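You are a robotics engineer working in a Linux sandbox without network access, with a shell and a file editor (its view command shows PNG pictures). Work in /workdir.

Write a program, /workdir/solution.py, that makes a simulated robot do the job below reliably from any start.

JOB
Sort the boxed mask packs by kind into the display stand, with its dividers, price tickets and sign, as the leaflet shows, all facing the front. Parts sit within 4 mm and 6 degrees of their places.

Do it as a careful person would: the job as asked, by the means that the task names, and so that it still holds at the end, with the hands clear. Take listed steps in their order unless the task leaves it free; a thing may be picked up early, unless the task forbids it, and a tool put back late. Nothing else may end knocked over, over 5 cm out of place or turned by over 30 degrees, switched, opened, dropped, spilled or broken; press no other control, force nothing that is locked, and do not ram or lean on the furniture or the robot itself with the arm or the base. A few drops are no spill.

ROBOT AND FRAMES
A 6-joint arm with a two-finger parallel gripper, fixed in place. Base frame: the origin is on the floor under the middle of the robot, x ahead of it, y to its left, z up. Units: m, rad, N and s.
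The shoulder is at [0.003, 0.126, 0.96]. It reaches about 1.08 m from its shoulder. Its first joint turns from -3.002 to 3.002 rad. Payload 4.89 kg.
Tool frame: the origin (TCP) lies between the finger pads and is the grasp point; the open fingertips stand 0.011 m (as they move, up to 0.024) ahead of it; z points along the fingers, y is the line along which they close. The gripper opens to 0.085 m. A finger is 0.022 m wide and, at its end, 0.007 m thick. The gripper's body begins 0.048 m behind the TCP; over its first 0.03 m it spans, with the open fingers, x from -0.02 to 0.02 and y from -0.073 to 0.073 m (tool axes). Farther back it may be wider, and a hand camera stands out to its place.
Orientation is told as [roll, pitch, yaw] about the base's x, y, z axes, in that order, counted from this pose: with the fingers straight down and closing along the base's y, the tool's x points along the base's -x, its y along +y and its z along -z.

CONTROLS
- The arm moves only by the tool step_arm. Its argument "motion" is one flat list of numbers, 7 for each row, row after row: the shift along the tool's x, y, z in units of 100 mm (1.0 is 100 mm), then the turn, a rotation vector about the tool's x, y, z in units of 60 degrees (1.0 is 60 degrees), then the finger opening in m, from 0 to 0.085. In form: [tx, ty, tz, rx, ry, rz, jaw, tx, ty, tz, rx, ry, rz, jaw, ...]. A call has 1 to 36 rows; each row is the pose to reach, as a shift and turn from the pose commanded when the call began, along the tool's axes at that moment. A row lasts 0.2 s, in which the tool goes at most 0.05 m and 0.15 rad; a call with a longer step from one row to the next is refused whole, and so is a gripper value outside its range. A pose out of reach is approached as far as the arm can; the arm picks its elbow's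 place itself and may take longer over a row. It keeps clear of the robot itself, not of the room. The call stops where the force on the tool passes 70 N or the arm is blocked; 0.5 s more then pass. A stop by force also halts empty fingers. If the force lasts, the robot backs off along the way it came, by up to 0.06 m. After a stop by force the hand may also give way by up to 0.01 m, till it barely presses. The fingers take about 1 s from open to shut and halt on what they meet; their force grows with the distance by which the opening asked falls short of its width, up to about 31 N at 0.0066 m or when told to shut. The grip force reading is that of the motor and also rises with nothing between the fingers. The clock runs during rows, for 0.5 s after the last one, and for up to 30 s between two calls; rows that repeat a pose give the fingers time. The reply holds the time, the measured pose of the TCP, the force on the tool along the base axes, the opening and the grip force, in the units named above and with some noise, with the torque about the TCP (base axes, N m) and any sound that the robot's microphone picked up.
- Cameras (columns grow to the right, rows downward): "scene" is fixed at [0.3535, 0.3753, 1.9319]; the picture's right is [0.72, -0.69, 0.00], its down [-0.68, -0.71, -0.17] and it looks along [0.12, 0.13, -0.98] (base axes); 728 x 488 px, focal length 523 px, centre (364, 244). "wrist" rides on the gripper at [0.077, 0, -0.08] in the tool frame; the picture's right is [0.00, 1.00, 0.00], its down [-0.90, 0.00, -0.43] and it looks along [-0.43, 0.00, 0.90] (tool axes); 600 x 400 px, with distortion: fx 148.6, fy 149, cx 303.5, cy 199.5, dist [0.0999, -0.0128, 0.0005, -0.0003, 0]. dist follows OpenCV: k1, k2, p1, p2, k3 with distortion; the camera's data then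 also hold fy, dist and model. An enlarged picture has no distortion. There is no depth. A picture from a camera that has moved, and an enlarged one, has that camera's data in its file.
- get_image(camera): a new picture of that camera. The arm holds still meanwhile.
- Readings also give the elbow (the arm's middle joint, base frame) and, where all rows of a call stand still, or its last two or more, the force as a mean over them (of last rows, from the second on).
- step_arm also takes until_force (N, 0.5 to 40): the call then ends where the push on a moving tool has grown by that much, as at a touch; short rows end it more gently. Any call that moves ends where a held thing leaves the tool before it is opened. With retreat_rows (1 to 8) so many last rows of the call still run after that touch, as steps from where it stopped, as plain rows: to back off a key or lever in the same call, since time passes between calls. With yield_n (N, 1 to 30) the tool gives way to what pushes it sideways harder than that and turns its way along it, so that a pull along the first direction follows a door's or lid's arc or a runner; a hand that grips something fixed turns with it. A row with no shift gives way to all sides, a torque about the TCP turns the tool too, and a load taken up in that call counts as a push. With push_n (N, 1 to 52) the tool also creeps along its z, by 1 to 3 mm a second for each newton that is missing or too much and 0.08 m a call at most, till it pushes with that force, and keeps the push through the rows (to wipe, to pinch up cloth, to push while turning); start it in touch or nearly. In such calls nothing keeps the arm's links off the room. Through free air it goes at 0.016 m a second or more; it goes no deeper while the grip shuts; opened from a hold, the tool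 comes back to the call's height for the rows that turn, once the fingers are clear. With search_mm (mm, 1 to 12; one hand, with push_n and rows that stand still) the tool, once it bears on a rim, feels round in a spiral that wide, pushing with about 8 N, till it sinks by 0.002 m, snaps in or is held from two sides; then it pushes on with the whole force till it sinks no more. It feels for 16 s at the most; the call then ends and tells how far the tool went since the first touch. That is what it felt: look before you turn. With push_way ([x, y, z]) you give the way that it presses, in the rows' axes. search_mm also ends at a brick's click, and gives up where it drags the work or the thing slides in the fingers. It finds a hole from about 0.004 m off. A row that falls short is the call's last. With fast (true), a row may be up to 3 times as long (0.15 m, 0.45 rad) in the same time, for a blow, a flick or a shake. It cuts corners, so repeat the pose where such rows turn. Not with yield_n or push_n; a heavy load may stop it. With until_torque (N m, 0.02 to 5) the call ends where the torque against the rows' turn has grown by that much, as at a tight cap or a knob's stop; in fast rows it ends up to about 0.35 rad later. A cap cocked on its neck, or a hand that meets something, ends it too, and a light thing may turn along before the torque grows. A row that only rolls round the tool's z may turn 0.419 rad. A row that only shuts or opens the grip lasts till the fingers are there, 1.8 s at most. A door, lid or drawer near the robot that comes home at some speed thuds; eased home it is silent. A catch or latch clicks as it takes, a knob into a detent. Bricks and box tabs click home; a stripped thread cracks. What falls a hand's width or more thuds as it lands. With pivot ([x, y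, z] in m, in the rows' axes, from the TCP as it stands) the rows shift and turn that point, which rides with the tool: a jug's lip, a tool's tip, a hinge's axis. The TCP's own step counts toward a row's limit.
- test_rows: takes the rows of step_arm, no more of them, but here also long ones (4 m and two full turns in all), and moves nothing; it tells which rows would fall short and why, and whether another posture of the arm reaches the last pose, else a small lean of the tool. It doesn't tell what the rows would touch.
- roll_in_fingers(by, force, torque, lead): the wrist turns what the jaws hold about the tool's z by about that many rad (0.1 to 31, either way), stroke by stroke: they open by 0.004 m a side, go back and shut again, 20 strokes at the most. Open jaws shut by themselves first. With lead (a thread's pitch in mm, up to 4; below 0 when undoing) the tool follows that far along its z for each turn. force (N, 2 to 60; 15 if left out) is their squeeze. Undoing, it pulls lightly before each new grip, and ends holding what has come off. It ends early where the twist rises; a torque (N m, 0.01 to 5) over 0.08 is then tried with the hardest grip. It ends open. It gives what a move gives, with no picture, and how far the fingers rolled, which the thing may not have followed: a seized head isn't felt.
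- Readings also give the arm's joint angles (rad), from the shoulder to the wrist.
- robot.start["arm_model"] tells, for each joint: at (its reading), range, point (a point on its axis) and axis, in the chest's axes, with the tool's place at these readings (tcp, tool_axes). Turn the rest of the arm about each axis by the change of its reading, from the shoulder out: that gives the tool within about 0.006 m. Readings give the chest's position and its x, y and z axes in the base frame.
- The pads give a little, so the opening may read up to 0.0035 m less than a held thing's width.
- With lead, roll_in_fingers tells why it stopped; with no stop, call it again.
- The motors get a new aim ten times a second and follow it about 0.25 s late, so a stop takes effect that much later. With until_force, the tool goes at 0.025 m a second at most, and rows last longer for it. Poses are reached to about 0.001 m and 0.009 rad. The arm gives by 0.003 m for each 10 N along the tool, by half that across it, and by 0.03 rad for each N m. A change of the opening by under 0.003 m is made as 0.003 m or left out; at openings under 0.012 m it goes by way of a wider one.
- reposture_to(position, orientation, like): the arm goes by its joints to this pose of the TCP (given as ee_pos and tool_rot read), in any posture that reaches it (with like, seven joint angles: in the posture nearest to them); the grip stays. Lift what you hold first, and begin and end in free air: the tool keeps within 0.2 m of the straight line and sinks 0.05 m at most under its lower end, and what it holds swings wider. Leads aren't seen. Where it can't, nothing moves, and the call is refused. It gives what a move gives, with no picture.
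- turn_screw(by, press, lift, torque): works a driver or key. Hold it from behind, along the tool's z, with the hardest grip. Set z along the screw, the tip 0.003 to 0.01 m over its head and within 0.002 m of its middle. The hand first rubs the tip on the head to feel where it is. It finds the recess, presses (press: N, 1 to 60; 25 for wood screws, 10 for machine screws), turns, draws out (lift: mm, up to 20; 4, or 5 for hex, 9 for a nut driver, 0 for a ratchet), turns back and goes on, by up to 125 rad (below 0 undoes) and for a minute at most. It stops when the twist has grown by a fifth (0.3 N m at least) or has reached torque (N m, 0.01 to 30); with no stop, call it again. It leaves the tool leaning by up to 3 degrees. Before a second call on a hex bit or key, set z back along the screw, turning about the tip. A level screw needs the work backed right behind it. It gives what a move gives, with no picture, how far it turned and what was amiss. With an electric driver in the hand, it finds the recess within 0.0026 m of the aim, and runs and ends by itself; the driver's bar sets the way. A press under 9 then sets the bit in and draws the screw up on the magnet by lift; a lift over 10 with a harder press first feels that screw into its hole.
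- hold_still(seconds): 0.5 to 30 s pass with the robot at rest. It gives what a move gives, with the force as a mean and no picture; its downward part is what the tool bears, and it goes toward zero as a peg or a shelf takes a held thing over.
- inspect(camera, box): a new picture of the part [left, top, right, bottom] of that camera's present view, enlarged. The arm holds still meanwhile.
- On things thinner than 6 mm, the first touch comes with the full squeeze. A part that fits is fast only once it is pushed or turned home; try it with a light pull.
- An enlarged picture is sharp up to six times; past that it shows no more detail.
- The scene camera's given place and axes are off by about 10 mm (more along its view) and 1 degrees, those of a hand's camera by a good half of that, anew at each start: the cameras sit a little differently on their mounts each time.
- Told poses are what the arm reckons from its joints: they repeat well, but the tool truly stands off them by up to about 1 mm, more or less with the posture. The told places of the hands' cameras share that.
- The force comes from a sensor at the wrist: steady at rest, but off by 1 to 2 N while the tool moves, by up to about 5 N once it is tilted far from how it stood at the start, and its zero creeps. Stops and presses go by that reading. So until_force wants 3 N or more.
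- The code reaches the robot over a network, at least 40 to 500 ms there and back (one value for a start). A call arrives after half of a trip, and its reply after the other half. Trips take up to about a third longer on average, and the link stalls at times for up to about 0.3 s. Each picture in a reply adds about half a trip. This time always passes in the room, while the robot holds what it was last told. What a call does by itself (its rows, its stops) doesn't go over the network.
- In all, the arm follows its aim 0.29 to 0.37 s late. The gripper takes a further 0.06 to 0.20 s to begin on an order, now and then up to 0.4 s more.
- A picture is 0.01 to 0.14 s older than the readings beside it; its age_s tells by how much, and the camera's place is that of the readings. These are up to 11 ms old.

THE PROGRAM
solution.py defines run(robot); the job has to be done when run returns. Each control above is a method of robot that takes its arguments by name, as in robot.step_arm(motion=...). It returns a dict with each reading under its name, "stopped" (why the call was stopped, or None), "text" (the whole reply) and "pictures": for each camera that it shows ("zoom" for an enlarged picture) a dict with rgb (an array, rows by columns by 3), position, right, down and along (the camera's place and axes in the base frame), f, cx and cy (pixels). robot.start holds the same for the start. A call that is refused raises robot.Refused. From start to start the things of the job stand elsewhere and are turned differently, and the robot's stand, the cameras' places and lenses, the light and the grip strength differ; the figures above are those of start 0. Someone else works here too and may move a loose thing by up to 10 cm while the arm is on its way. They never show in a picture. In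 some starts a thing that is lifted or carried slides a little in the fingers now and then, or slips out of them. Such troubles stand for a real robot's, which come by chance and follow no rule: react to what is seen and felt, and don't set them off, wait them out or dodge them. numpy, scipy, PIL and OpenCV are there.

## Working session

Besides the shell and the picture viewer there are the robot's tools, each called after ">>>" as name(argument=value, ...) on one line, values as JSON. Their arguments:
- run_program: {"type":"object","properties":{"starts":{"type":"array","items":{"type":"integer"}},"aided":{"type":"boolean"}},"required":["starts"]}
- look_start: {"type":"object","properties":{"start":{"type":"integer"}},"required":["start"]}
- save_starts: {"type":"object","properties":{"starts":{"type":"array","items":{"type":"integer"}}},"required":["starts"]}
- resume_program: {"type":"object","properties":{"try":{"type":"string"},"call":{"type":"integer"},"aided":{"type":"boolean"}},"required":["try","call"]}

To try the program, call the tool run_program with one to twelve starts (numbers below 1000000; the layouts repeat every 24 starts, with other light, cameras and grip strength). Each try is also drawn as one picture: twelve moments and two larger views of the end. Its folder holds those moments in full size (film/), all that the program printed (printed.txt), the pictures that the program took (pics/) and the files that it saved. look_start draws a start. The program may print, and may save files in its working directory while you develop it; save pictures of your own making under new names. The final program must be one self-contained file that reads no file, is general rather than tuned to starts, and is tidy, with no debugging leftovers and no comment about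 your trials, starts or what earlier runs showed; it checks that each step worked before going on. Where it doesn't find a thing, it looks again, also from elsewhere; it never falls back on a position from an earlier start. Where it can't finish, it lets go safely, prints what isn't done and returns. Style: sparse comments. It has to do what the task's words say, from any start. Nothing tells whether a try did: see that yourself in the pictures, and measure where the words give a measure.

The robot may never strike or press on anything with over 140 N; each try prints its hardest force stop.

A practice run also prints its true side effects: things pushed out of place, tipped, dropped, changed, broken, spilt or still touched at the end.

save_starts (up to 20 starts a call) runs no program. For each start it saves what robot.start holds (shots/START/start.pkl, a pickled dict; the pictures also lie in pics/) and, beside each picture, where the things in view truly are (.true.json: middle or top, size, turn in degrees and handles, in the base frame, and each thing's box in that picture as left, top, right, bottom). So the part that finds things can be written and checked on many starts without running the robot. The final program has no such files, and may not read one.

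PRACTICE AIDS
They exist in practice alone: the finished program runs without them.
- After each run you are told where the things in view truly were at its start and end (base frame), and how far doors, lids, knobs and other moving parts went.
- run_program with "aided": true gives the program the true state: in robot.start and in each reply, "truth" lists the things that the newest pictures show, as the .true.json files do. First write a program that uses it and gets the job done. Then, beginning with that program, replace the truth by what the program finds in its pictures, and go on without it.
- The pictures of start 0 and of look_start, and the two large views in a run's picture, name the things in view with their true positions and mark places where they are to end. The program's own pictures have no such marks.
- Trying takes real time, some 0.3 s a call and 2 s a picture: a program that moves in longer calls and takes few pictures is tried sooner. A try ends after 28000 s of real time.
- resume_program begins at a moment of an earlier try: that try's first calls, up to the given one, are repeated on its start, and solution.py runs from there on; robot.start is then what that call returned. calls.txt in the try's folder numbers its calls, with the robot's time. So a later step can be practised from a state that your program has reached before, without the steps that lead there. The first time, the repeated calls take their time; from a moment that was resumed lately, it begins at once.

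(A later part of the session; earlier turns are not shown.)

>>> run_program(starts=[129,130,131,132,133,134,135,136,137,138], aided=true)

```text
start 129: the program crashed; ended at 943 s after 409 calls; force stops 0; side effects: none; picture: runs/026_start129/film.png
truly, at the start (base frame, m): mask display stand middle [0.451, 0.678, 0.835], turned -42.0 degrees; lane divider middle [0.231, 0.629, 0.803], turned -134.0 degrees; lane divider middle [0.317, 0.545, 0.803], turned -134.0 degrees; lane divider middle [0.403, 0.461, 0.803], turned -134.0 degrees; black price ticket middle [0.323, 0.486, 0.769], turned -44.0 degrees; green price ticket middle [0.194, 0.612, 0.769], turned -44.0 degrees; white price ticket middle [0.387, 0.424, 0.769], turned -44.0 degrees; pink price ticket middle [0.258, 0.549, 0.769], turned -44.0 degrees; mask sign middle [0.343, 0.572, 0.791], turned -44.0 degrees; boxed kids mask pack middle [0.132, 0.778, 0.811], turned -45.0 degrees; boxed cloth mask pack middle [0.163, 0.809, 0.811], turned -45.0 degrees; boxed pale mask pack middle [0.193, 0.839, 0.811], turned -45.0 degrees; boxed cloth mask pack middle [0.223, 0.87, 0.811], turned 135.0 degrees; boxed kids mask pack middle [0.254, 0.9, 0.811], turned -45.0 degrees; boxed cloth mask pack middle [0.284, 0.931, 0.811], turned -45.0 degrees; boxed pink mask pack middle [0.576, 0.344, 0.811], turned -36.0 degrees
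truly, at the end (base frame, m): mask display stand middle [0.451, 0.678, 0.835], turned -42.0 degrees; lane divider middle [0.378, 0.749, 0.804], turned -43.0 degrees; lane divider middle [0.452, 0.679, 0.804], turned -43.0 degrees; lane divider middle [0.528, 0.611, 0.804], turned -43.0 degrees; black price ticket middle [0.292, 0.658, 0.745], turned -42.0 degrees; green price ticket middle [0.337, 0.638, 0.755], turned -70.0 degrees; white price ticket middle [0.438, 0.507, 0.745], turned -31.0 degrees; pink price ticket middle [0.509, 0.516, 0.772], turned -42.0 degrees; mask sign middle [0.506, 0.739, 0.947], turned -43.0 degrees; boxed kids mask pack middle [0.415, 0.714, 0.837], turned -43.0 degrees; boxed cloth mask pack middle [0.366, 0.812, 0.859], turned -43.0 degrees; boxed pale mask pack middle [0.49, 0.645, 0.837], turned -43.0 degrees; boxed cloth mask pack middle [0.315, 0.757, 0.815], turned -43.0 degrees; boxed kids mask pack middle [0.389, 0.687, 0.815], turned -43.0 degrees; boxed cloth mask pack middle [0.34, 0.783, 0.837], turned -43.0 degrees; boxed pink mask pack middle [0.594, 0.605, 0.859], turned -43.0 degrees
Not in its place: ticket kids
Not in its place: ticket cloth
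Not in its place: ticket pale
real 1691s cpu 153s calls 409 views 128 robot time 943.0
Traceback (most recent call last):
  File "solution.py", line 1583, in run
    _run2(robot); raise RuntimeError('stress build')
                  ^^^^^^^^^^^^^^^^^^^^^^^^^^^^^^^^^^
RuntimeError: stress build

start 130: the program crashed; ended at 947 s after 393 calls; force stops 0; side effects: none; picture: runs/026_start130/film.png
truly, at the start (base frame, m): mask display stand middle [0.537, 0.635, 0.835], turned -52.0 degrees; lane divider middle [0.311, 0.562, 0.803], turned -136.0 degrees; lane divider middle [0.394, 0.475, 0.803], turned -136.0 degrees; lane divider middle [0.477, 0.389, 0.803], turned -136.0 degrees; black price ticket middle [0.397, 0.417, 0.769], turned -46.0 degrees; green price ticket middle [0.273, 0.547, 0.769], turned -46.0 degrees; white price ticket middle [0.459, 0.352, 0.769], turned -46.0 degrees; pink price ticket middle [0.335, 0.482, 0.769], turned -46.0 degrees; mask sign middle [0.421, 0.502, 0.791], turned -46.0 degrees; boxed kids mask pack middle [0.187, 0.714, 0.811], turned -35.0 degrees; boxed cloth mask pack middle [0.211, 0.749, 0.811], turned -35.0 degrees; boxed pale mask pack middle [0.236, 0.784, 0.811], turned -35.0 degrees; boxed cloth mask pack middle [0.26, 0.82, 0.811], turned 145.0 degrees; boxed kids mask pack middle [0.285, 0.855, 0.811], turned -35.0 degrees; boxed cloth mask pack middle [0.309, 0.891, 0.811], turned -35.0 degrees; boxed pink mask pack middle [0.64, 0.268, 0.811], turned -37.0 degrees
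truly, at the end (base frame, m): mask display stand middle [0.537, 0.635, 0.835], turned -52.0 degrees; lane divider middle [0.477, 0.718, 0.804], turned -52.0 degrees; lane divider middle [0.539, 0.638, 0.804], turned -52.0 degrees; lane divider middle [0.603, 0.556, 0.804], turned -52.0 degrees; black price ticket middle [0.378, 0.707, 0.772], turned -52.0 degrees; green price ticket middle [0.441, 0.626, 0.772], turned -52.0 degrees; white price ticket middle [0.505, 0.545, 0.772], turned -52.0 degrees; pink price ticket middle [0.474, 0.536, 0.768], turned -132.0 degrees; mask sign middle [0.602, 0.686, 0.947], turned -52.0 degrees; boxed kids mask pack middle [0.539, 0.7, 0.859], turned -52.0 degrees; boxed cloth mask pack middle [0.475, 0.781, 0.859], turned -52.0 degrees; boxed pale mask pack middle [0.602, 0.62, 0.859], turned -52.0 degrees; boxed cloth mask pack middle [0.415, 0.736, 0.815], turned -52.0 degrees; boxed kids mask pack middle [0.477, 0.654, 0.815], turned -52.0 degrees; boxed cloth mask pack middle [0.444, 0.758, 0.837], turned -52.0 degrees; boxed pink mask pack middle [0.665, 0.54, 0.859], turned -52.0 degrees
Not in its place: ticket pink
real 1613s cpu 79s calls 393 views 124 robot time 947.0
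Traceback (most recent call last):
  File "solution.py", line 1583, in run
    _run2(robot); raise RuntimeError('stress build')
                  ^^^^^^^^^^^^^^^^^^^^^^^^^^^^^^^^^^
RuntimeError: stress build

start 131: the program crashed; ended at 1330 s after 581 calls; force stops 0; side effects: none; picture: runs/026_start131/film.png
truly, at the start (base frame, m): mask display stand middle [0.585, 0.595, 0.835], turned -40.0 degrees; lane divider middle [0.356, 0.54, 0.803], turned -132.0 degrees; lane divider middle [0.445, 0.46, 0.803], turned -132.0 degrees; lane divider middle [0.534, 0.38, 0.803], turned -132.0 degrees; black price ticket middle [0.453, 0.402, 0.769], turned -42.0 degrees; green price ticket middle [0.319, 0.522, 0.769], turned -42.0 degrees; white price ticket middle [0.52, 0.341, 0.769], turned -42.0 degrees; pink price ticket middle [0.386, 0.462, 0.769], turned -42.0 degrees; mask sign middle [0.47, 0.488, 0.791], turned -42.0 degrees; boxed kids mask pack middle [0.197, 0.678, 0.811], turned -41.0 degrees; boxed cloth mask pack middle [0.225, 0.711, 0.811], turned -41.0 degrees; boxed pale mask pack middle [0.253, 0.743, 0.811], turned -41.0 degrees; boxed cloth mask pack middle [0.281, 0.776, 0.811], turned 139.0 degrees; boxed kids mask pack middle [0.309, 0.808, 0.811], turned -41.0 degrees; boxed cloth mask pack middle [0.337, 0.841, 0.811], turned -41.0 degrees; boxed pink mask pack middle [0.652, 0.238, 0.811], turned -42.0 degrees
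truly, at the end (base frame, m): mask display stand middle [0.585, 0.595, 0.835], turned -40.0 degrees; lane divider middle [0.586, 0.597, 0.804], turned -40.0 degrees; lane divider middle [0.665, 0.532, 0.804], turned -40.0 degrees; lane divider middle [0.508, 0.662, 0.804], turned -40.0 degrees; black price ticket middle [0.415, 0.631, 0.772], turned -40.0 degrees; green price ticket middle [0.493, 0.566, 0.772], turned -40.0 degrees; white price ticket middle [0.571, 0.5, 0.772], turned -39.0 degrees; pink price ticket middle [0.649, 0.434, 0.772], turned -40.0 degrees; mask sign middle [0.637, 0.658, 0.947], turned -40.0 degrees; boxed kids mask pack middle [0.572, 0.658, 0.859], turned -40.0 degrees; boxed cloth mask pack middle [0.494, 0.725, 0.859], turned -40.0 degrees; boxed pale mask pack middle [0.65, 0.594, 0.859], turned -40.0 degrees; boxed cloth mask pack middle [0.446, 0.666, 0.815], turned -40.0 degrees; boxed kids mask pack middle [0.524, 0.601, 0.815], turned -40.0 degrees; boxed cloth mask pack middle [0.47, 0.696, 0.837], turned -40.0 degrees; boxed pink mask pack middle [0.728, 0.528, 0.859], turned -40.0 degrees
Not in its place: ticket cloth
real 2158s cpu 163s calls 581 views 188 robot time 1330.0
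Traceback (most recent call last):
  File "solution.py", line 1583, in run
    _run2(robot); raise RuntimeError('stress build')
                  ^^^^^^^^^^^^^^^^^^^^^^^^^^^^^^^^^^
RuntimeError: stress build

start 132: the program crashed; ended at 1660 s after 586 calls; force stops 1, the hardest at 70 N; side effects: md ticket pale on the floor; picture: runs/026_start132/film.png
truly, at the start (base frame, m): mask display stand middle [0.535, 0.603, 0.835], turned -45.0 degrees; lane divider middle [0.325, 0.585, 0.803], turned -136.0 degrees; lane divider middle [0.409, 0.5, 0.803], turned -136.0 degrees; lane divider middle [0.493, 0.414, 0.803], turned -136.0 degrees; black price ticket middle [0.413, 0.441, 0.769], turned -46.0 degrees; green price ticket middle [0.288, 0.569, 0.769], turned -46.0 degrees; white price ticket middle [0.476, 0.377, 0.769], turned -46.0 degrees; pink price ticket middle [0.351, 0.505, 0.769], turned -46.0 degrees; mask sign middle [0.436, 0.526, 0.791], turned -46.0 degrees; boxed kids mask pack middle [0.169, 0.73, 0.811], turned -45.0 degrees; boxed cloth mask pack middle [0.2, 0.76, 0.811], turned -45.0 degrees; boxed pale mask pack middle [0.23, 0.79, 0.811], turned -45.0 degrees; boxed cloth mask pack middle [0.261, 0.82, 0.811], turned 135.0 degrees; boxed kids mask pack middle [0.292, 0.85, 0.811], turned -45.0 degrees; boxed cloth mask pack middle [0.322, 0.88, 0.811], turned -45.0 degrees; boxed pink mask pack middle [0.657, 0.266, 0.811], turned -38.0 degrees
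truly, at the end (base frame, m): mask display stand middle [0.535, 0.603, 0.835], turned -45.0 degrees; lane divider middle [0.464, 0.677, 0.804], turned -45.0 degrees; lane divider middle [0.536, 0.604, 0.804], turned -45.0 degrees; lane divider middle [0.609, 0.533, 0.804], turned -45.0 degrees; black price ticket middle [0.369, 0.653, 0.772], turned -45.0 degrees; green price ticket middle [0.31, 0.596, 0.762], turned -46.0 degrees; white price ticket middle [0.527, 0.187, 0.001], turned 73.0 degrees; pink price ticket middle [0.584, 0.436, 0.772], turned -45.0 degrees; mask sign middle [0.593, 0.661, 0.947], turned -45.0 degrees; boxed kids mask pack middle [0.528, 0.669, 0.859], turned -45.0 degrees; boxed cloth mask pack middle [0.455, 0.74, 0.859], turned -45.0 degrees; boxed pale mask pack middle [0.56, 0.499, 0.826], turned -45.0 degrees; boxed cloth mask pack middle [0.401, 0.687, 0.815], turned -45.0 degrees; boxed kids mask pack middle [0.474, 0.614, 0.815], turned -45.0 degrees; boxed cloth mask pack middle [0.429, 0.713, 0.837], turned -45.0 degrees; boxed pink mask pack middle [0.672, 0.524, 0.859], turned -45.0 degrees
Not in its place: pack pale
Not in its place: ticket kids
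Not in its place: ticket pale
real 2404s cpu 261s calls 586 views 192 robot time 1660.0
Traceback (most recent call last):
  File "solution.py", line 1583, in run
    _run2(robot); raise RuntimeError('stress build')
                  ^^^^^^^^^^^^^^^^^^^^^^^^^^^^^^^^^^
RuntimeError: stress build

start 133: the program crashed; ended at 1267 s after 474 calls; force stops 0; side effects: none; picture: runs/026_start133/film.png
truly, at the start (base frame, m): mask display stand middle [0.463, 0.689, 0.835], turned -48.0 degrees; lane divider middle [0.247, 0.648, 0.803], turned -136.0 degrees; lane divider middle [0.331, 0.563, 0.803], turned -136.0 degrees; lane divider middle [0.415, 0.477, 0.803], turned -136.0 degrees; black price ticket middle [0.335, 0.504, 0.769], turned -46.0 degrees; green price ticket middle [0.21, 0.632, 0.769], turned -46.0 degrees; white price ticket middle [0.398, 0.44, 0.769], turned -46.0 degrees; pink price ticket middle [0.273, 0.568, 0.769], turned -46.0 degrees; mask sign middle [0.358, 0.589, 0.791], turned -46.0 degrees; boxed kids mask pack middle [0.095, 0.788, 0.811], turned -41.0 degrees; boxed cloth mask pack middle [0.124, 0.82, 0.811], turned -41.0 degrees; boxed pale mask pack middle [0.152, 0.853, 0.811], turned -41.0 degrees; boxed cloth mask pack middle [0.18, 0.885, 0.811], turned 139.0 degrees; boxed kids mask pack middle [0.209, 0.917, 0.811], turned -41.0 degrees; boxed cloth mask pack middle [0.237, 0.949, 0.811], turned -41.0 degrees; boxed pink mask pack middle [0.562, 0.337, 0.811], turned -39.0 degrees
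truly, at the end (base frame, m): mask display stand middle [0.463, 0.689, 0.835], turned -48.0 degrees; lane divider middle [0.396, 0.766, 0.804], turned -48.0 degrees; lane divider middle [0.465, 0.69, 0.804], turned -48.0 degrees; lane divider middle [0.534, 0.615, 0.804], turned -48.0 degrees; black price ticket middle [0.332, 0.593, 0.765], turned -46.0 degrees; green price ticket middle [0.306, 0.685, 0.744], turned -52.0 degrees; white price ticket middle [0.438, 0.595, 0.772], turned -48.0 degrees; pink price ticket middle [0.506, 0.521, 0.772], turned -48.0 degrees; mask sign middle [0.524, 0.743, 0.947], turned -48.0 degrees; boxed kids mask pack middle [0.431, 0.728, 0.837], turned -48.0 degrees; boxed cloth mask pack middle [0.39, 0.828, 0.859], turned -48.0 degrees; boxed pale mask pack middle [0.499, 0.652, 0.837], turned -48.0 degrees; boxed cloth mask pack middle [0.334, 0.778, 0.815], turned -48.0 degrees; boxed kids mask pack middle [0.403, 0.702, 0.815], turned -48.0 degrees; boxed cloth mask pack middle [0.364, 0.804, 0.837], turned -48.0 degrees; boxed pink mask pack middle [0.597, 0.602, 0.859], turned -48.0 degrees
Not in its place: ticket kids
Not in its place: ticket cloth
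real 2052s cpu 180s calls 474 views 153 robot time 1266.7
Traceback (most recent call last):
  File "solution.py", line 1583, in run
    _run2(robot); raise RuntimeError('stress build')
                  ^^^^^^^^^^^^^^^^^^^^^^^^^^^^^^^^^^
RuntimeError: stress build

start 134: the program crashed; ended at 1230 s after 533 calls; force stops 0; side effects: md ticket pale on the floor; picture: runs/026_start134/film.png
truly, at the start (base frame, m): mask display stand middle [0.523, 0.604, 0.835], turned -41.0 degrees; lane divider middle [0.258, 0.524, 0.803], turned -134.0 degrees; lane divider middle [0.345, 0.442, 0.803], turned -134.0 degrees; lane divider middle [0.432, 0.359, 0.803], turned -134.0 degrees; black price ticket middle [0.351, 0.383, 0.769], turned -44.0 degrees; green price ticket middle [0.221, 0.507, 0.769], turned -44.0 degrees; white price ticket middle [0.416, 0.321, 0.769], turned -44.0 degrees; pink price ticket middle [0.286, 0.445, 0.769], turned -44.0 degrees; mask sign middle [0.371, 0.469, 0.791], turned -44.0 degrees; boxed kids mask pack middle [0.15, 0.683, 0.811], turned -41.0 degrees; boxed cloth mask pack middle [0.178, 0.715, 0.811], turned -41.0 degrees; boxed pale mask pack middle [0.206, 0.748, 0.811], turned -41.0 degrees; boxed cloth mask pack middle [0.234, 0.781, 0.811], turned 139.0 degrees; boxed kids mask pack middle [0.262, 0.813, 0.811], turned -41.0 degrees; boxed cloth mask pack middle [0.29, 0.846, 0.811], turned -41.0 degrees; boxed pink mask pack middle [0.608, 0.224, 0.811], turned -35.0 degrees
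truly, at the end (base frame, m): mask display stand middle [0.523, 0.604, 0.835], turned -41.0 degrees; lane divider middle [0.449, 0.674, 0.804], turned -41.0 degrees; lane divider middle [0.601, 0.539, 0.804], turned -42.0 degrees; lane divider middle [0.525, 0.606, 0.804], turned -41.0 degrees; black price ticket middle [0.355, 0.644, 0.772], turned -41.0 degrees; green price ticket middle [0.218, 0.503, 0.774], turned -46.0 degrees; white price ticket middle [0.331, 0.012, 0.001], turned -92.0 degrees; pink price ticket middle [0.583, 0.443, 0.772], turned -42.0 degrees; mask sign middle [0.577, 0.666, 0.947], turned -41.0 degrees; boxed kids mask pack middle [0.512, 0.669, 0.859], turned -41.0 degrees; boxed cloth mask pack middle [0.433, 0.738, 0.859], turned -41.0 degrees; boxed pale mask pack middle [0.589, 0.602, 0.859], turned -41.0 degrees; boxed cloth mask pack middle [0.384, 0.679, 0.815], turned -41.0 degrees; boxed kids mask pack middle [0.461, 0.611, 0.815], turned -41.0 degrees; boxed cloth mask pack middle [0.409, 0.708, 0.837], turned -41.0 degrees; boxed pink mask pack middle [0.665, 0.533, 0.859], turned -41.0 degrees
Not in its place: ticket kids
Not in its place: ticket pale
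real 2116s cpu 206s calls 533 views 176 robot time 1230.0
Traceback (most recent call last):
  File "solution.py", line 1583, in run
    _run2(robot); raise RuntimeError('stress build')
                  ^^^^^^^^^^^^^^^^^^^^^^^^^^^^^^^^^^
RuntimeError: stress build

start 135: the program crashed; ended at 1813 s after 800 calls; force stops 0; side effects: none; picture: runs/026_start135/film.png
truly, at the start (base frame, m): mask display stand middle [0.488, 0.725, 0.835], turned -48.0 degrees; lane divider middle [0.251, 0.654, 0.803], turned -134.0 degrees; lane divider middle [0.338, 0.571, 0.803], turned -134.0 degrees; lane divider middle [0.425, 0.488, 0.803], turned -134.0 degrees; black price ticket middle [0.344, 0.512, 0.769], turned -44.0 degrees; green price ticket middle [0.214, 0.637, 0.769], turned -44.0 degrees; white price ticket middle [0.409, 0.45, 0.769], turned -44.0 degrees; pink price ticket middle [0.279, 0.574, 0.769], turned -44.0 degrees; mask sign middle [0.364, 0.598, 0.791], turned -44.0 degrees; boxed kids mask pack middle [0.097, 0.777, 0.811], turned -35.0 degrees; boxed cloth mask pack middle [0.122, 0.812, 0.811], turned -35.0 degrees; boxed pale mask pack middle [0.147, 0.847, 0.811], turned -35.0 degrees; boxed cloth mask pack middle [0.172, 0.882, 0.811], turned 145.0 degrees; boxed kids mask pack middle [0.196, 0.917, 0.811], turned -35.0 degrees; boxed cloth mask pack middle [0.221, 0.952, 0.811], turned -35.0 degrees; boxed pink mask pack middle [0.574, 0.336, 0.811], turned -37.0 degrees
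truly, at the end (base frame, m): mask display stand middle [0.488, 0.725, 0.835], turned -48.0 degrees; lane divider middle [0.422, 0.803, 0.804], turned -48.0 degrees; lane divider middle [0.489, 0.727, 0.804], turned -49.0 degrees; lane divider middle [0.558, 0.651, 0.804], turned -49.0 degrees; black price ticket middle [0.325, 0.786, 0.772], turned -49.0 degrees; green price ticket middle [0.394, 0.709, 0.772], turned -48.0 degrees; white price ticket middle [0.461, 0.632, 0.772], turned -49.0 degrees; pink price ticket middle [0.529, 0.557, 0.772], turned -48.0 degrees; mask sign middle [0.549, 0.779, 0.947], turned -48.0 degrees; boxed kids mask pack middle [0.458, 0.765, 0.837], turned -49.0 degrees; boxed cloth mask pack middle [0.416, 0.867, 0.859], turned -48.0 degrees; boxed pale mask pack middle [0.524, 0.688, 0.837], turned -49.0 degrees; boxed cloth mask pack middle [0.36, 0.817, 0.815], turned -48.0 degrees; boxed kids mask pack middle [0.428, 0.74, 0.815], turned -49.0 degrees; boxed cloth mask pack middle [0.388, 0.841, 0.837], turned -48.0 degrees; boxed pink mask pack middle [0.621, 0.637, 0.859], turned -48.0 degrees
real 2697s cpu 159s calls 800 views 281 robot time 1812.7
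Traceback (most recent call last):
  File "solution.py", line 1583, in run
    _run2(robot); raise RuntimeError('stress build')
                  ^^^^^^^^^^^^^^^^^^^^^^^^^^^^^^^^^^
RuntimeError: stress build

start 136: the program crashed; ended at 952 s after 428 calls; force stops 0; side effects: none; picture: runs/026_start136/film.png
truly, at the start (base frame, m): mask display stand middle [0.538, 0.635, 0.835], turned -32.0 degrees; lane divider middle [0.311, 0.573, 0.803], turned -135.0 degrees; lane divider middle [0.396, 0.488, 0.803], turned -135.0 degrees; lane divider middle [0.481, 0.403, 0.803], turned -135.0 degrees; black price ticket middle [0.401, 0.429, 0.769], turned -45.0 degrees; green price ticket middle [0.274, 0.556, 0.769], turned -45.0 degrees; white price ticket middle [0.465, 0.366, 0.769], turned -45.0 degrees; pink price ticket middle [0.337, 0.493, 0.769], turned -45.0 degrees; mask sign middle [0.423, 0.515, 0.791], turned -45.0 degrees; boxed kids mask pack middle [0.163, 0.727, 0.811], turned -46.0 degrees; boxed cloth mask pack middle [0.194, 0.758, 0.811], turned -46.0 degrees; boxed pale mask pack middle [0.224, 0.788, 0.811], turned -46.0 degrees; boxed cloth mask pack middle [0.255, 0.818, 0.811], turned 134.0 degrees; boxed kids mask pack middle [0.286, 0.848, 0.811], turned -46.0 degrees; boxed cloth mask pack middle [0.317, 0.878, 0.811], turned -46.0 degrees; boxed pink mask pack middle [0.665, 0.274, 0.811], turned -32.0 degrees
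truly, at the end (base frame, m): mask display stand middle [0.538, 0.635, 0.835], turned -32.0 degrees; lane divider middle [0.454, 0.692, 0.804], turned -33.0 degrees; lane divider middle [0.539, 0.638, 0.804], turned -33.0 degrees; lane divider middle [0.627, 0.583, 0.804], turned -32.0 degrees; black price ticket middle [0.365, 0.648, 0.772], turned -32.0 degrees; green price ticket middle [0.452, 0.594, 0.772], turned -32.0 degrees; white price ticket middle [0.465, 0.366, 0.769], turned -46.0 degrees; pink price ticket middle [0.624, 0.485, 0.772], turned -32.0 degrees; mask sign middle [0.582, 0.705, 0.947], turned -32.0 degrees; boxed kids mask pack middle [0.518, 0.697, 0.859], turned -33.0 degrees; boxed cloth mask pack middle [0.432, 0.752, 0.859], turned -32.0 degrees; boxed pale mask pack middle [0.604, 0.643, 0.859], turned -33.0 degrees; boxed cloth mask pack middle [0.39, 0.688, 0.815], turned -32.0 degrees; boxed kids mask pack middle [0.477, 0.633, 0.815], turned -32.0 degrees; boxed cloth mask pack middle [0.41, 0.72, 0.837], turned -33.0 degrees; boxed pink mask pack middle [0.69, 0.59, 0.859], turned -32.0 degrees
Not in its place: ticket pale
real 1648s cpu 88s calls 428 views 135 robot time 952.4
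Traceback (most recent call last):
  File "solution.py", line 1583, in run
    _run2(robot); raise RuntimeError('stress build')
                  ^^^^^^^^^^^^^^^^^^^^^^^^^^^^^^^^^^
RuntimeError: stress build

start 137: the program crashed; ended at 1145 s after 490 calls; force stops 0; side effects: none; picture: runs/026_start137/film.png
truly, at the start (base frame, m): mask display stand middle [0.441, 0.755, 0.835], turned -50.0 degrees; lane divider middle [0.198, 0.674, 0.803], turned -134.0 degrees; lane divider middle [0.284, 0.59, 0.803], turned -134.0 degrees; lane divider middle [0.371, 0.507, 0.803], turned -134.0 degrees; black price ticket middle [0.29, 0.532, 0.769], turned -44.0 degrees; green price ticket middle [0.161, 0.657, 0.769], turned -44.0 degrees; white price ticket middle [0.355, 0.469, 0.769], turned -44.0 degrees; pink price ticket middle [0.225, 0.594, 0.769], turned -44.0 degrees; mask sign middle [0.311, 0.618, 0.791], turned -44.0 degrees; boxed kids mask pack middle [0.076, 0.818, 0.811], turned -38.0 degrees; boxed cloth mask pack middle [0.103, 0.852, 0.811], turned -38.0 degrees; boxed pale mask pack middle [0.129, 0.885, 0.811], turned -38.0 degrees; boxed cloth mask pack middle [0.156, 0.919, 0.811], turned 142.0 degrees; boxed kids mask pack middle [0.183, 0.953, 0.811], turned -38.0 degrees; boxed cloth mask pack middle [0.209, 0.986, 0.811], turned -38.0 degrees; boxed pink mask pack middle [0.5, 0.406, 0.811], turned -56.0 degrees
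truly, at the end (base frame, m): mask display stand middle [0.441, 0.755, 0.835], turned -50.0 degrees; lane divider middle [0.377, 0.834, 0.804], turned -50.0 degrees; lane divider middle [0.444, 0.756, 0.804], turned -50.0 degrees; lane divider middle [0.51, 0.68, 0.804], turned -50.0 degrees; black price ticket middle [0.28, 0.819, 0.772], turned -49.0 degrees; green price ticket middle [0.218, 0.701, 0.746], turned -46.0 degrees; white price ticket middle [0.424, 0.663, 0.762], turned -50.0 degrees; pink price ticket middle [0.478, 0.587, 0.772], turned -50.0 degrees; mask sign middle [0.503, 0.809, 0.947], turned -50.0 degrees; boxed kids mask pack middle [0.411, 0.796, 0.837], turned -50.0 degrees; boxed cloth mask pack middle [0.345, 0.872, 0.837], turned -50.0 degrees; boxed pale mask pack middle [0.478, 0.718, 0.837], turned -50.0 degrees; boxed cloth mask pack middle [0.374, 0.897, 0.859], turned -50.0 degrees; boxed kids mask pack middle [0.383, 0.771, 0.815], turned -50.0 degrees; boxed cloth mask pack middle [0.317, 0.848, 0.815], turned -50.0 degrees; boxed pink mask pack middle [0.573, 0.665, 0.859], turned -50.0 degrees
Not in its place: ticket kids
Not in its place: ticket pale
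real 1962s cpu 150s calls 490 views 164 robot time 1144.7
Traceback (most recent call last):
  File "solution.py", line 1583, in run
    _run2(robot); raise RuntimeError('stress build')
                  ^^^^^^^^^^^^^^^^^^^^^^^^^^^^^^^^^^
RuntimeError: stress build

start 138: the program crashed; ended at 1320 s after 518 calls; force stops 0; side effects: none; picture: runs/026_start138/film.png
truly, at the start (base frame, m): mask display stand middle [0.505, 0.664, 0.835], turned -46.0 degrees; lane divider middle [0.271, 0.607, 0.803], turned -130.0 degrees; lane divider middle [0.362, 0.53, 0.803], turned -130.0 degrees; lane divider middle [0.454, 0.452, 0.803], turned -130.0 degrees; black price ticket middle [0.372, 0.472, 0.769], turned -40.0 degrees; green price ticket middle [0.235, 0.588, 0.769], turned -40.0 degrees; white price ticket middle [0.441, 0.413, 0.769], turned -40.0 degrees; pink price ticket middle [0.304, 0.53, 0.769], turned -40.0 degrees; mask sign middle [0.387, 0.559, 0.791], turned -40.0 degrees; boxed kids mask pack middle [0.114, 0.77, 0.811], turned -43.0 degrees; boxed cloth mask pack middle [0.143, 0.802, 0.811], turned -43.0 degrees; boxed pale mask pack middle [0.172, 0.834, 0.811], turned -43.0 degrees; boxed cloth mask pack middle [0.201, 0.865, 0.811], turned 137.0 degrees; boxed kids mask pack middle [0.23, 0.897, 0.811], turned -43.0 degrees; boxed cloth mask pack middle [0.26, 0.929, 0.811], turned -43.0 degrees; boxed pink mask pack middle [0.595, 0.327, 0.811], turned -47.0 degrees
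truly, at the end (base frame, m): mask display stand middle [0.505, 0.664, 0.835], turned -46.0 degrees; lane divider middle [0.435, 0.739, 0.804], turned -46.0 degrees; lane divider middle [0.507, 0.666, 0.804], turned -46.0 degrees; lane divider middle [0.579, 0.594, 0.804], turned -46.0 degrees; black price ticket middle [0.34, 0.717, 0.772], turned -46.0 degrees; green price ticket middle [0.411, 0.644, 0.772], turned -45.0 degrees; white price ticket middle [0.458, 0.472, 0.767], turned -41.0 degrees; pink price ticket middle [0.554, 0.499, 0.772], turned -46.0 degrees; mask sign middle [0.564, 0.721, 0.947], turned -46.0 degrees; boxed kids mask pack middle [0.47, 0.703, 0.837], turned -45.0 degrees; boxed cloth mask pack middle [0.427, 0.801, 0.859], turned -46.0 degrees; boxed pale mask pack middle [0.543, 0.63, 0.837], turned -46.0 degrees; boxed cloth mask pack middle [0.373, 0.749, 0.815], turned -46.0 degrees; boxed kids mask pack middle [0.445, 0.676, 0.815], turned -46.0 degrees; boxed cloth mask pack middle [0.399, 0.775, 0.837], turned -46.0 degrees; boxed pink mask pack middle [0.642, 0.583, 0.859], turned -46.0 degrees
Not in its place: ticket pale
real 2118s cpu 189s calls 518 views 170 robot time 1319.8
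Traceback (most recent call last):
  File "solution.py", line 1583, in run
    _run2(robot); raise RuntimeError('stress build')
                  ^^^^^^^^^^^^^^^^^^^^^^^^^^^^^^^^^^
RuntimeError: stress build
```

```bash
cd /workdir; for s in 129 130 131 132 133; do echo "######## $s"; grep -vE "^   \[v|HELD|^   <call|colour|^grip|^seated|mouth|^gauge|   off|^scene|^mount|^\[" runs/026_start$s/dbg.txt | awk '/=== ticket/{f=1} f' | grep -v "   print" | cut -c1-150 | sed -E 's/ +/ /g'; done
```

```text
######## 129
=== ticket cloth stand [-153. -81. 14.] grasp [ 0. 0.22 -0.98] -0.0
DROPPED cloth fly
 found 1.0 None [ -97. 62. 3. 2. -131. -122.] TRUE-EST -0.0 1.8 -0.1 -1.5 tilt 82/93.9
LOST black price ticket stand frame [-104. -122. 5.] from drop [-6. -1. 5.] yaw 1 tilt 82
there is no way to take hold of a ticket
=== ticket kids stand [-51. -81. 14.] grasp [ 0. 0.22 -0.98] -0.0
DROPPED kids fly
 found 0.78 stand [-47. 100. 25. 15. 1. 3.] TRUE-EST -4.5 -20.3 -5.3 -27.6 tilt 69/15.5
LOST green price ticket stand frame [ -57. -106. 15.] from drop [19. 13. 15.] yaw -27 tilt 69
=== ticket kids rack [-135. -38. 7.] grasp [ 0. 0. -1.] -0.0
the fingers missed a ticket
 found 1.0 None [-51. 81. 14. 36. 90. 134.] TRUE-EST 0.6 0.7 0.7 150.8 tilt 69/70.6
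LOST green price ticket stand frame [ -57. -106. 15.] from drop [ -4. -20. 15.] yaw -27 tilt 69
there is no way to take hold of a ticket
=== ticket pale stand [ 51. -81. 14.] grasp [ 0. 0.22 -0.98] -0.0
DROPPED pale fly
 found 1.0 None [ 114. 57. 3. 13. -125. -114.] TRUE-EST 0.8 1.0 0.7 14.8 tilt 98/94.9
LOST white price ticket stand frame [ 105. -135. 5.] from drop [22. 16. 5.] yaw 12 tilt 98
there is no way to take hold of a ticket
=== ticket pink stand [153. -81. 14.] grasp [ 0. 0.22 -0.98] -0.0
 probe 0 -6.9 TRUE-EST -0.0 0.2 0.2 0.7 tilt 0/0.4
there is no way to take hold of a ticket
there is no way to take hold of a ticket
there is no way to take hold of a ticket
=== sign sign stand [ 0. 82. 164.] grasp [ 0. 0. -1.] -1.0
Not in its place: ticket kids
Not in its place: ticket cloth
Not in its place: ticket pale
real 1691s cpu 153s calls 409 views 128 robot time 943.0
######## 130
=== ticket cloth stand [-153. -81. 14.] grasp [ 0. 0.22 -0.98] -0.0
 probe 0 -7.0 TRUE-EST -1.4 2.0 1.3 -0.5 tilt 3/0.2
=== ticket kids stand [-51. -81. 14.] grasp [ 0. 0.22 -0.98] -0.0
 probe 0 -6.5 TRUE-EST -0.2 0.6 0.4 0.2 tilt 1/0.1
=== ticket pale stand [ 51. -81. 14.] grasp [ 0. 0.22 -0.98] -0.0
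 probe 0 -7.5 TRUE-EST -1.2 0.7 -0.1 0.5 tilt 1/0.3
=== ticket pink stand [153. -81. 14.] grasp [ 0. 0.22 -0.98] -0.0
DROPPED pink fly
 found 0.96 None [ 11. 101. 27. -125. -5. -125.] TRUE-EST 0.1 -0.1 -0.6 90.0 tilt 90/90.1
LOST pink price ticket stand frame [ 39. -110. 27.] from drop [-91. 0. 28.] yaw -80 tilt 90
there is no way to take hold of a ticket
there is no way to take hold of a ticket
=== sign sign stand [ 0. 82. 164.] grasp [ 0. 0. -1.] -1.0
Not in its place: ticket pink
real 1613s cpu 79s calls 393 views 124 robot time 947.0
######## 131
=== ticket cloth stand [-153. -81. 14.] grasp [ 0. 0.22 -0.98] -0.0
DROPPED cloth lift0.18
 found 0.94 None [ 47. -19. 24. 24. -104. -128.] TRUE-EST -0.6 -0.1 -0.5 -161.2 tilt 79/78.6
LOST black price ticket stand frame [ 28. -216. 24.] from drop [ 4. 20. 24.] yaw 18 tilt 79
=== ticket cloth tray [ 0. -48. 43.] grasp [ 0. 1. -0.] -0.0
=== ticket cloth rack [ 45. -38. 7.] grasp [ 0. 0.68 -0.73] -0.0
 probe 0 -9.6 TRUE-EST 0.7 -0.5 -0.1 -0.6 tilt 0/0.7
=== ticket cloth stand [-153. -81. 14.] grasp [ 0. 0.22 -0.98] -0.0
 probe 0 -7.3 TRUE-EST 0.7 0.6 0.4 1.1 tilt 1/0.3
there is no way to take hold of a ticket
=== ticket kids stand [-51. -81. 14.] grasp [ 0. 0.22 -0.98] -0.0
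DROPPED kids lift0.18
 found 0.97 None [-134. 75. 1. 90. -1. -1.] TRUE-EST 0.8 -0.6 1.5 -84.0 tilt 90/90.0
LOST green price ticket stand frame [-154. -115. 1.] from drop [ 8. 112. 1.] yaw -2 tilt 90
=== ticket kids tray [ 0. 5. 43.] grasp [ 0. -1. -0.] -0.0
=== ticket kids rack [ 45. -38. 7.] grasp [ 0. -0.56 -0.83] -0.0
 probe 0 -10.2 TRUE-EST -0.1 0.3 0.4 0.7 tilt 1/0.7
=== ticket kids stand [-51. -81. 14.] grasp [ 0. 0.22 -0.98] -0.0
 probe 0 -7.4 TRUE-EST 1.1 1.0 -0.4 0.2 tilt 0/0.1
=== ticket pale stand [ 51. -81. 14.] grasp [ 0. 0.22 -0.98] -0.0
 probe 0 -7.0 TRUE-EST 0.6 0.3 0.3 0.3 tilt 1/0.5
=== ticket pink stand [153. -81. 14.] grasp [ 0. 0.22 -0.98] -0.0
DROPPED pink lift0.10
 found 0.98 None [-46. -16. 24. 103. 7. 8.] TRUE-EST 0.6 -0.9 -0.2 -173.4 tilt 73/103.9
LOST pink price ticket stand frame [ -69. -208. 24.] from drop [ 2. 24. 24.] yaw 7 tilt 73
=== ticket pink tray [ 0. -48. 43.] grasp [ 0. 1. -0.] -0.0
=== ticket pink tray [ 0. 5. 43.] grasp [ 0. 1. -0.] -0.0
=== ticket pink tray [ 0. -48. 43.] grasp [ 0. 1. -0.] -0.0
=== ticket pink tray [ 0. 5. 43.] grasp [ 0. 1. -0.] -0.0
=== ticket pink rack [-135. -38. 7.] grasp [ 0. 0.56 -0.83] -0.0
 probe 0 -8.9 TRUE-EST 1.1 0.1 0.2 0.6 tilt 0/0.9
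=== ticket pink stand [153. -81. 14.] grasp [ 0. 0.22 -0.98] -0.0
 probe 0 -6.5 TRUE-EST 0.3 -0.5 0.6 0.2 tilt 1/0.4
there is no way to take hold of a ticket
=== sign sign stand [ 0. 82. 164.] grasp [ 0. 0. -1.] -1.0
Not in its place: ticket cloth
real 2158s cpu 163s calls 581 views 188 robot time 1330.0
######## 132
=== ticket cloth stand [-153. -81. 14.] grasp [ 0. 0.22 -0.98] -0.0
a ticket slipped out of the fingers
 found 1.0 None [ 45. -43. 18. 14. -119. -122.] TRUE-EST 0.5 -0.2 -1.2 -164.0 tilt 90/88.4
LOST black price ticket stand frame [ 29. -208. 18.] from drop [ 0. -8. 18.] yaw 13 tilt 90
=== ticket cloth tray [ 0. 5. 43.] grasp [ 0. 1. -0.] -0.0
=== ticket cloth rack [ 45. -38. 7.] grasp [ 0. 0.56 -0.83] -0.0
 probe 0 -9.7 TRUE-EST -1.1 -1.1 -0.2 0.0 tilt 1/0.6
=== ticket cloth stand [-153. -81. 14.] grasp [ 0. 0.22 -0.98] -0.0
 probe 0 -7.0 TRUE-EST -0.6 -1.1 0.1 0.2 tilt 0/0.2
=== ticket kids stand [-51. -81. 14.] grasp [ 0. 0.22 -0.98] -0.0
DROPPED kids fly
 found 0.89 None [-121. -21. 24. 2. 180. 0.] TRUE-EST -0.2 -1.9 -2.3 0.2 tilt 0/179.7
LOST green price ticket stand frame [-138. -183. 26.] from drop [ 3. 1. 27.] yaw -2 tilt 0
there is no way to take hold of a ticket
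=== ticket pale stand [ 51. -81. 14.] grasp [ 0. 0.22 -0.98] -0.0
DROPPED pale lift0.10
 found 0.47 rack [145. -43. 26. 12. 1. 0.] 
LOST white price ticket stand frame [ 284. -297. -742.] from drop [ 166. -99. -740.] yaw 118 tilt 90
a ticket is not to be seen
 found 0.5 rack [144. -43. 20. 12. 1. -0.] 
LOST white price ticket stand frame [ 284. -297. -742.] from drop [ 166. -99. -740.] yaw 118 tilt 90
a ticket is not to be seen
 found 0.66 rack [146. -43. 20. 15. 12. 0.] 
LOST white price ticket stand frame [ 284. -297. -742.] from drop [ 166. -99. -740.] yaw 118 tilt 90
a ticket is not to be seen
=== ticket pink stand [153. -81. 14.] grasp [ 0. 0.22 -0.98] -0.0
DROPPED pink lift0.06
 found 0.95 rack [-45. -36. 28. -3. -0. -0.] TRUE-EST -1.0 -2.6 0.5 -0.1 tilt 4/2.4
LOST white price ticket stand frame [ 284. -297. -742.] from drop [ 346. -99. -741.] yaw 118 tilt 90
LOST pink price ticket stand frame [ -63. -199. 28.] from drop [-1. -1. 29.] yaw -1 tilt 4
=== ticket pink stand [153. -81. 14.] grasp [ 0. 0.22 -0.98] -0.0
the arm was stopped on its way
 probe 0 -10.2 TRUE-EST -1.1 -2.4 14.3 -0.1 tilt 1/0.8
=== ticket pink stand [153. -81. 14.] grasp [ 0. 0.22 -0.98] -0.0
 probe 0 20.1 TRUE-EST -0.7 -0.9 0.4 0.5 tilt 1/0.7
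 probe 1.2 4.9 TRUE-EST -1.7 -1.3 20.8 0.1 tilt 1/0.7
 probe -1.2 -3.3 TRUE-EST -1.2 -0.8 25.8 0.7 tilt 0/0.6
 probe 2.4 2.1 TRUE-EST -1.3 -0.7 25.6 0.3 tilt 1/0.7
 probe -2.4 -7.0 TRUE-EST -1.4 -0.9 27.6 -0.0 tilt 0/0.5
there is no way to take hold of a ticket
 found 0.34 rack [142. -42. 23. 12. 3. 0.] 
LOST white price ticket stand frame [ 288. -301. -739.] from drop [ 169. -102. -739.] yaw 118 tilt 90
a ticket is not to be seen
 found 0.4 rack [144. -42. 21. 14. 1. -0.] 
LOST white price ticket stand frame [ 288. -301. -739.] from drop [ 169. -102. -739.] yaw 118 tilt 90
a ticket is not to be seen
 found 0.71 rack [146. -43. 18. 15. 11. 0.] 
LOST white price ticket stand frame [ 288. -301. -739.] from drop [ 169. -102. -739.] yaw 118 tilt 90
=== ticket pale stand [ 51. -81. 14.] grasp [ 0. 0.22 -0.98] -0.0
the fingers missed a ticket
 found 0.7 rack [148. -43. 17. 13. 9. -0.] 
LOST white price ticket stand frame [ 288. -301. -739.] from drop [ 159. -95. -739.] yaw 118 tilt 90
=== ticket pale stand [ 51. -81. 14.] grasp [ 0. 0.22 -0.98] -0.0
the fingers missed a ticket
 found 0.75 rack [148. -43. 17. 12. 9. -1.] 
LOST green price ticket stand frame [-147. -171. 22.] from drop [-271. 34. 22.] yaw -1 tilt 42
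LOST white price ticket stand frame [ 288. -301. -739.] from drop [ 164. -97. -739.] yaw 118 tilt 90
=== ticket pale stand [ 51. -81. 14.] grasp [ 0. 0.22 -0.98] -0.0
the fingers missed a ticket
 found 0.71 rack [147. -43. 18. 11. 11. -1.] 
LOST green price ticket stand frame [-150. -168. 22.] from drop [-271. 35. 22.] yaw -1 tilt 42
LOST white price ticket stand frame [ 288. -301. -739.] from drop [ 167. -98. -739.] yaw 118 tilt 90
=== ticket pale stand [ 51. -81. 14.] grasp [ 0. 0.22 -0.98] -0.0
the fingers missed a ticket
=== sign sign stand [ 0. 82. 164.] grasp [ 0. 0. -1.] -1.0
Not in its place: pack pale
Not in its place: ticket kids
Not in its place: ticket pale
real 2404s cpu 261s calls 586 views 192 robot time 1660.0
######## 133
=== ticket cloth stand [-153. -81. 14.] grasp [ 0. 0.22 -0.98] -0.0
DROPPED cloth fly
 found 0.91 None [-21. 22. 21. 148. 0. 0.] TRUE-EST -0.7 2.0 -2.3 179.6 tilt 31/147.8
LOST black price ticket stand frame [ -18. -162. 24.] from drop [-9. 19. 25.] yaw 2 tilt 31
there is no way to take hold of a ticket
=== ticket kids stand [-51. -81. 14.] grasp [ 0. 0.22 -0.98] -0.0
DROPPED kids fly
 found 0.21 rack [-127. -40. 23. 7. 3. -0.] 
LOST green price ticket stand frame [-103. -120. 3.] from drop [-2. 57. 4.] yaw -4 tilt 83
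a ticket is not to be seen
 found 0.24 rack [-133. -31. 28. -16. 1. 0.] 
LOST green price ticket stand frame [-103. -120. 3.] from drop [-2. 57. 4.] yaw -4 tilt 83
a ticket is not to be seen
 found 0.32 rack [-129. -34. 30. -14. 7. 1.] 
LOST green price ticket stand frame [-103. -120. 3.] from drop [-2. 57. 4.] yaw -4 tilt 83
a ticket is not to be seen
=== ticket pale stand [ 51. -81. 14.] grasp [ 0. 0.22 -0.98] -0.0
DROPPED pale lift0.14
 found 0.95 None [ 94. -9. 26. 83. -45. -46.] TRUE-EST -0.2 -0.5 0.5 -53.1 tilt 90/91.1
LOST green price ticket stand frame [-103. -120. 3.] from drop [-244. 97. 3.] yaw -4 tilt 83
LOST white price ticket stand frame [ 99. -188. 26.] from drop [-42. 28. 26.] yaw 124 tilt 90
=== ticket pale rack [-135. -38. 7.] grasp [ 0. 0.78 -0.62] -0.0
 probe 0 -9.5 TRUE-EST -1.0 1.0 -0.1 0.7 tilt 0/0.4
=== ticket pale stand [ 51. -81. 14.] grasp [ 0. 0.22 -0.98] -0.0
 probe 0 -7.7 TRUE-EST 0.2 0.3 -0.9 0.0 tilt 0/0.7
=== ticket pink stand [153. -81. 14.] grasp [ 0. 0.22 -0.98] -0.0
 probe 0 -7.5 TRUE-EST -0.6 0.7 0.2 -0.3 tilt 1/0.5
there is no way to take hold of a ticket
 found 0.24 rack [-133. -36. 24. -5. 1. 1.] 
LOST green price ticket stand frame [-103. -119. 3.] from drop [-2. 57. 4.] yaw -4 tilt 83
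a ticket is not to be seen
 found 0.21 rack [-131. -31. 27. -16. 1. 0.] 
LOST green price ticket stand frame [-103. -119. 3.] from drop [-2. 57. 4.] yaw -4 tilt 83
a ticket is not to be seen
 found 0.25 rack [-128. -34. 31. -13. 7. 1.] 
LOST green price ticket stand frame [-103. -119. 3.] from drop [-2. 57. 4.] yaw -4 tilt 83
a ticket is not to be seen
=== sign sign stand [ 0. 82. 164.] grasp [ 0. 0. -1.] -1.0
Not in its place: ticket kids
Not in its place: ticket cloth
real 2052s cpu 180s calls 474 views 153 robot time 1266.7
```

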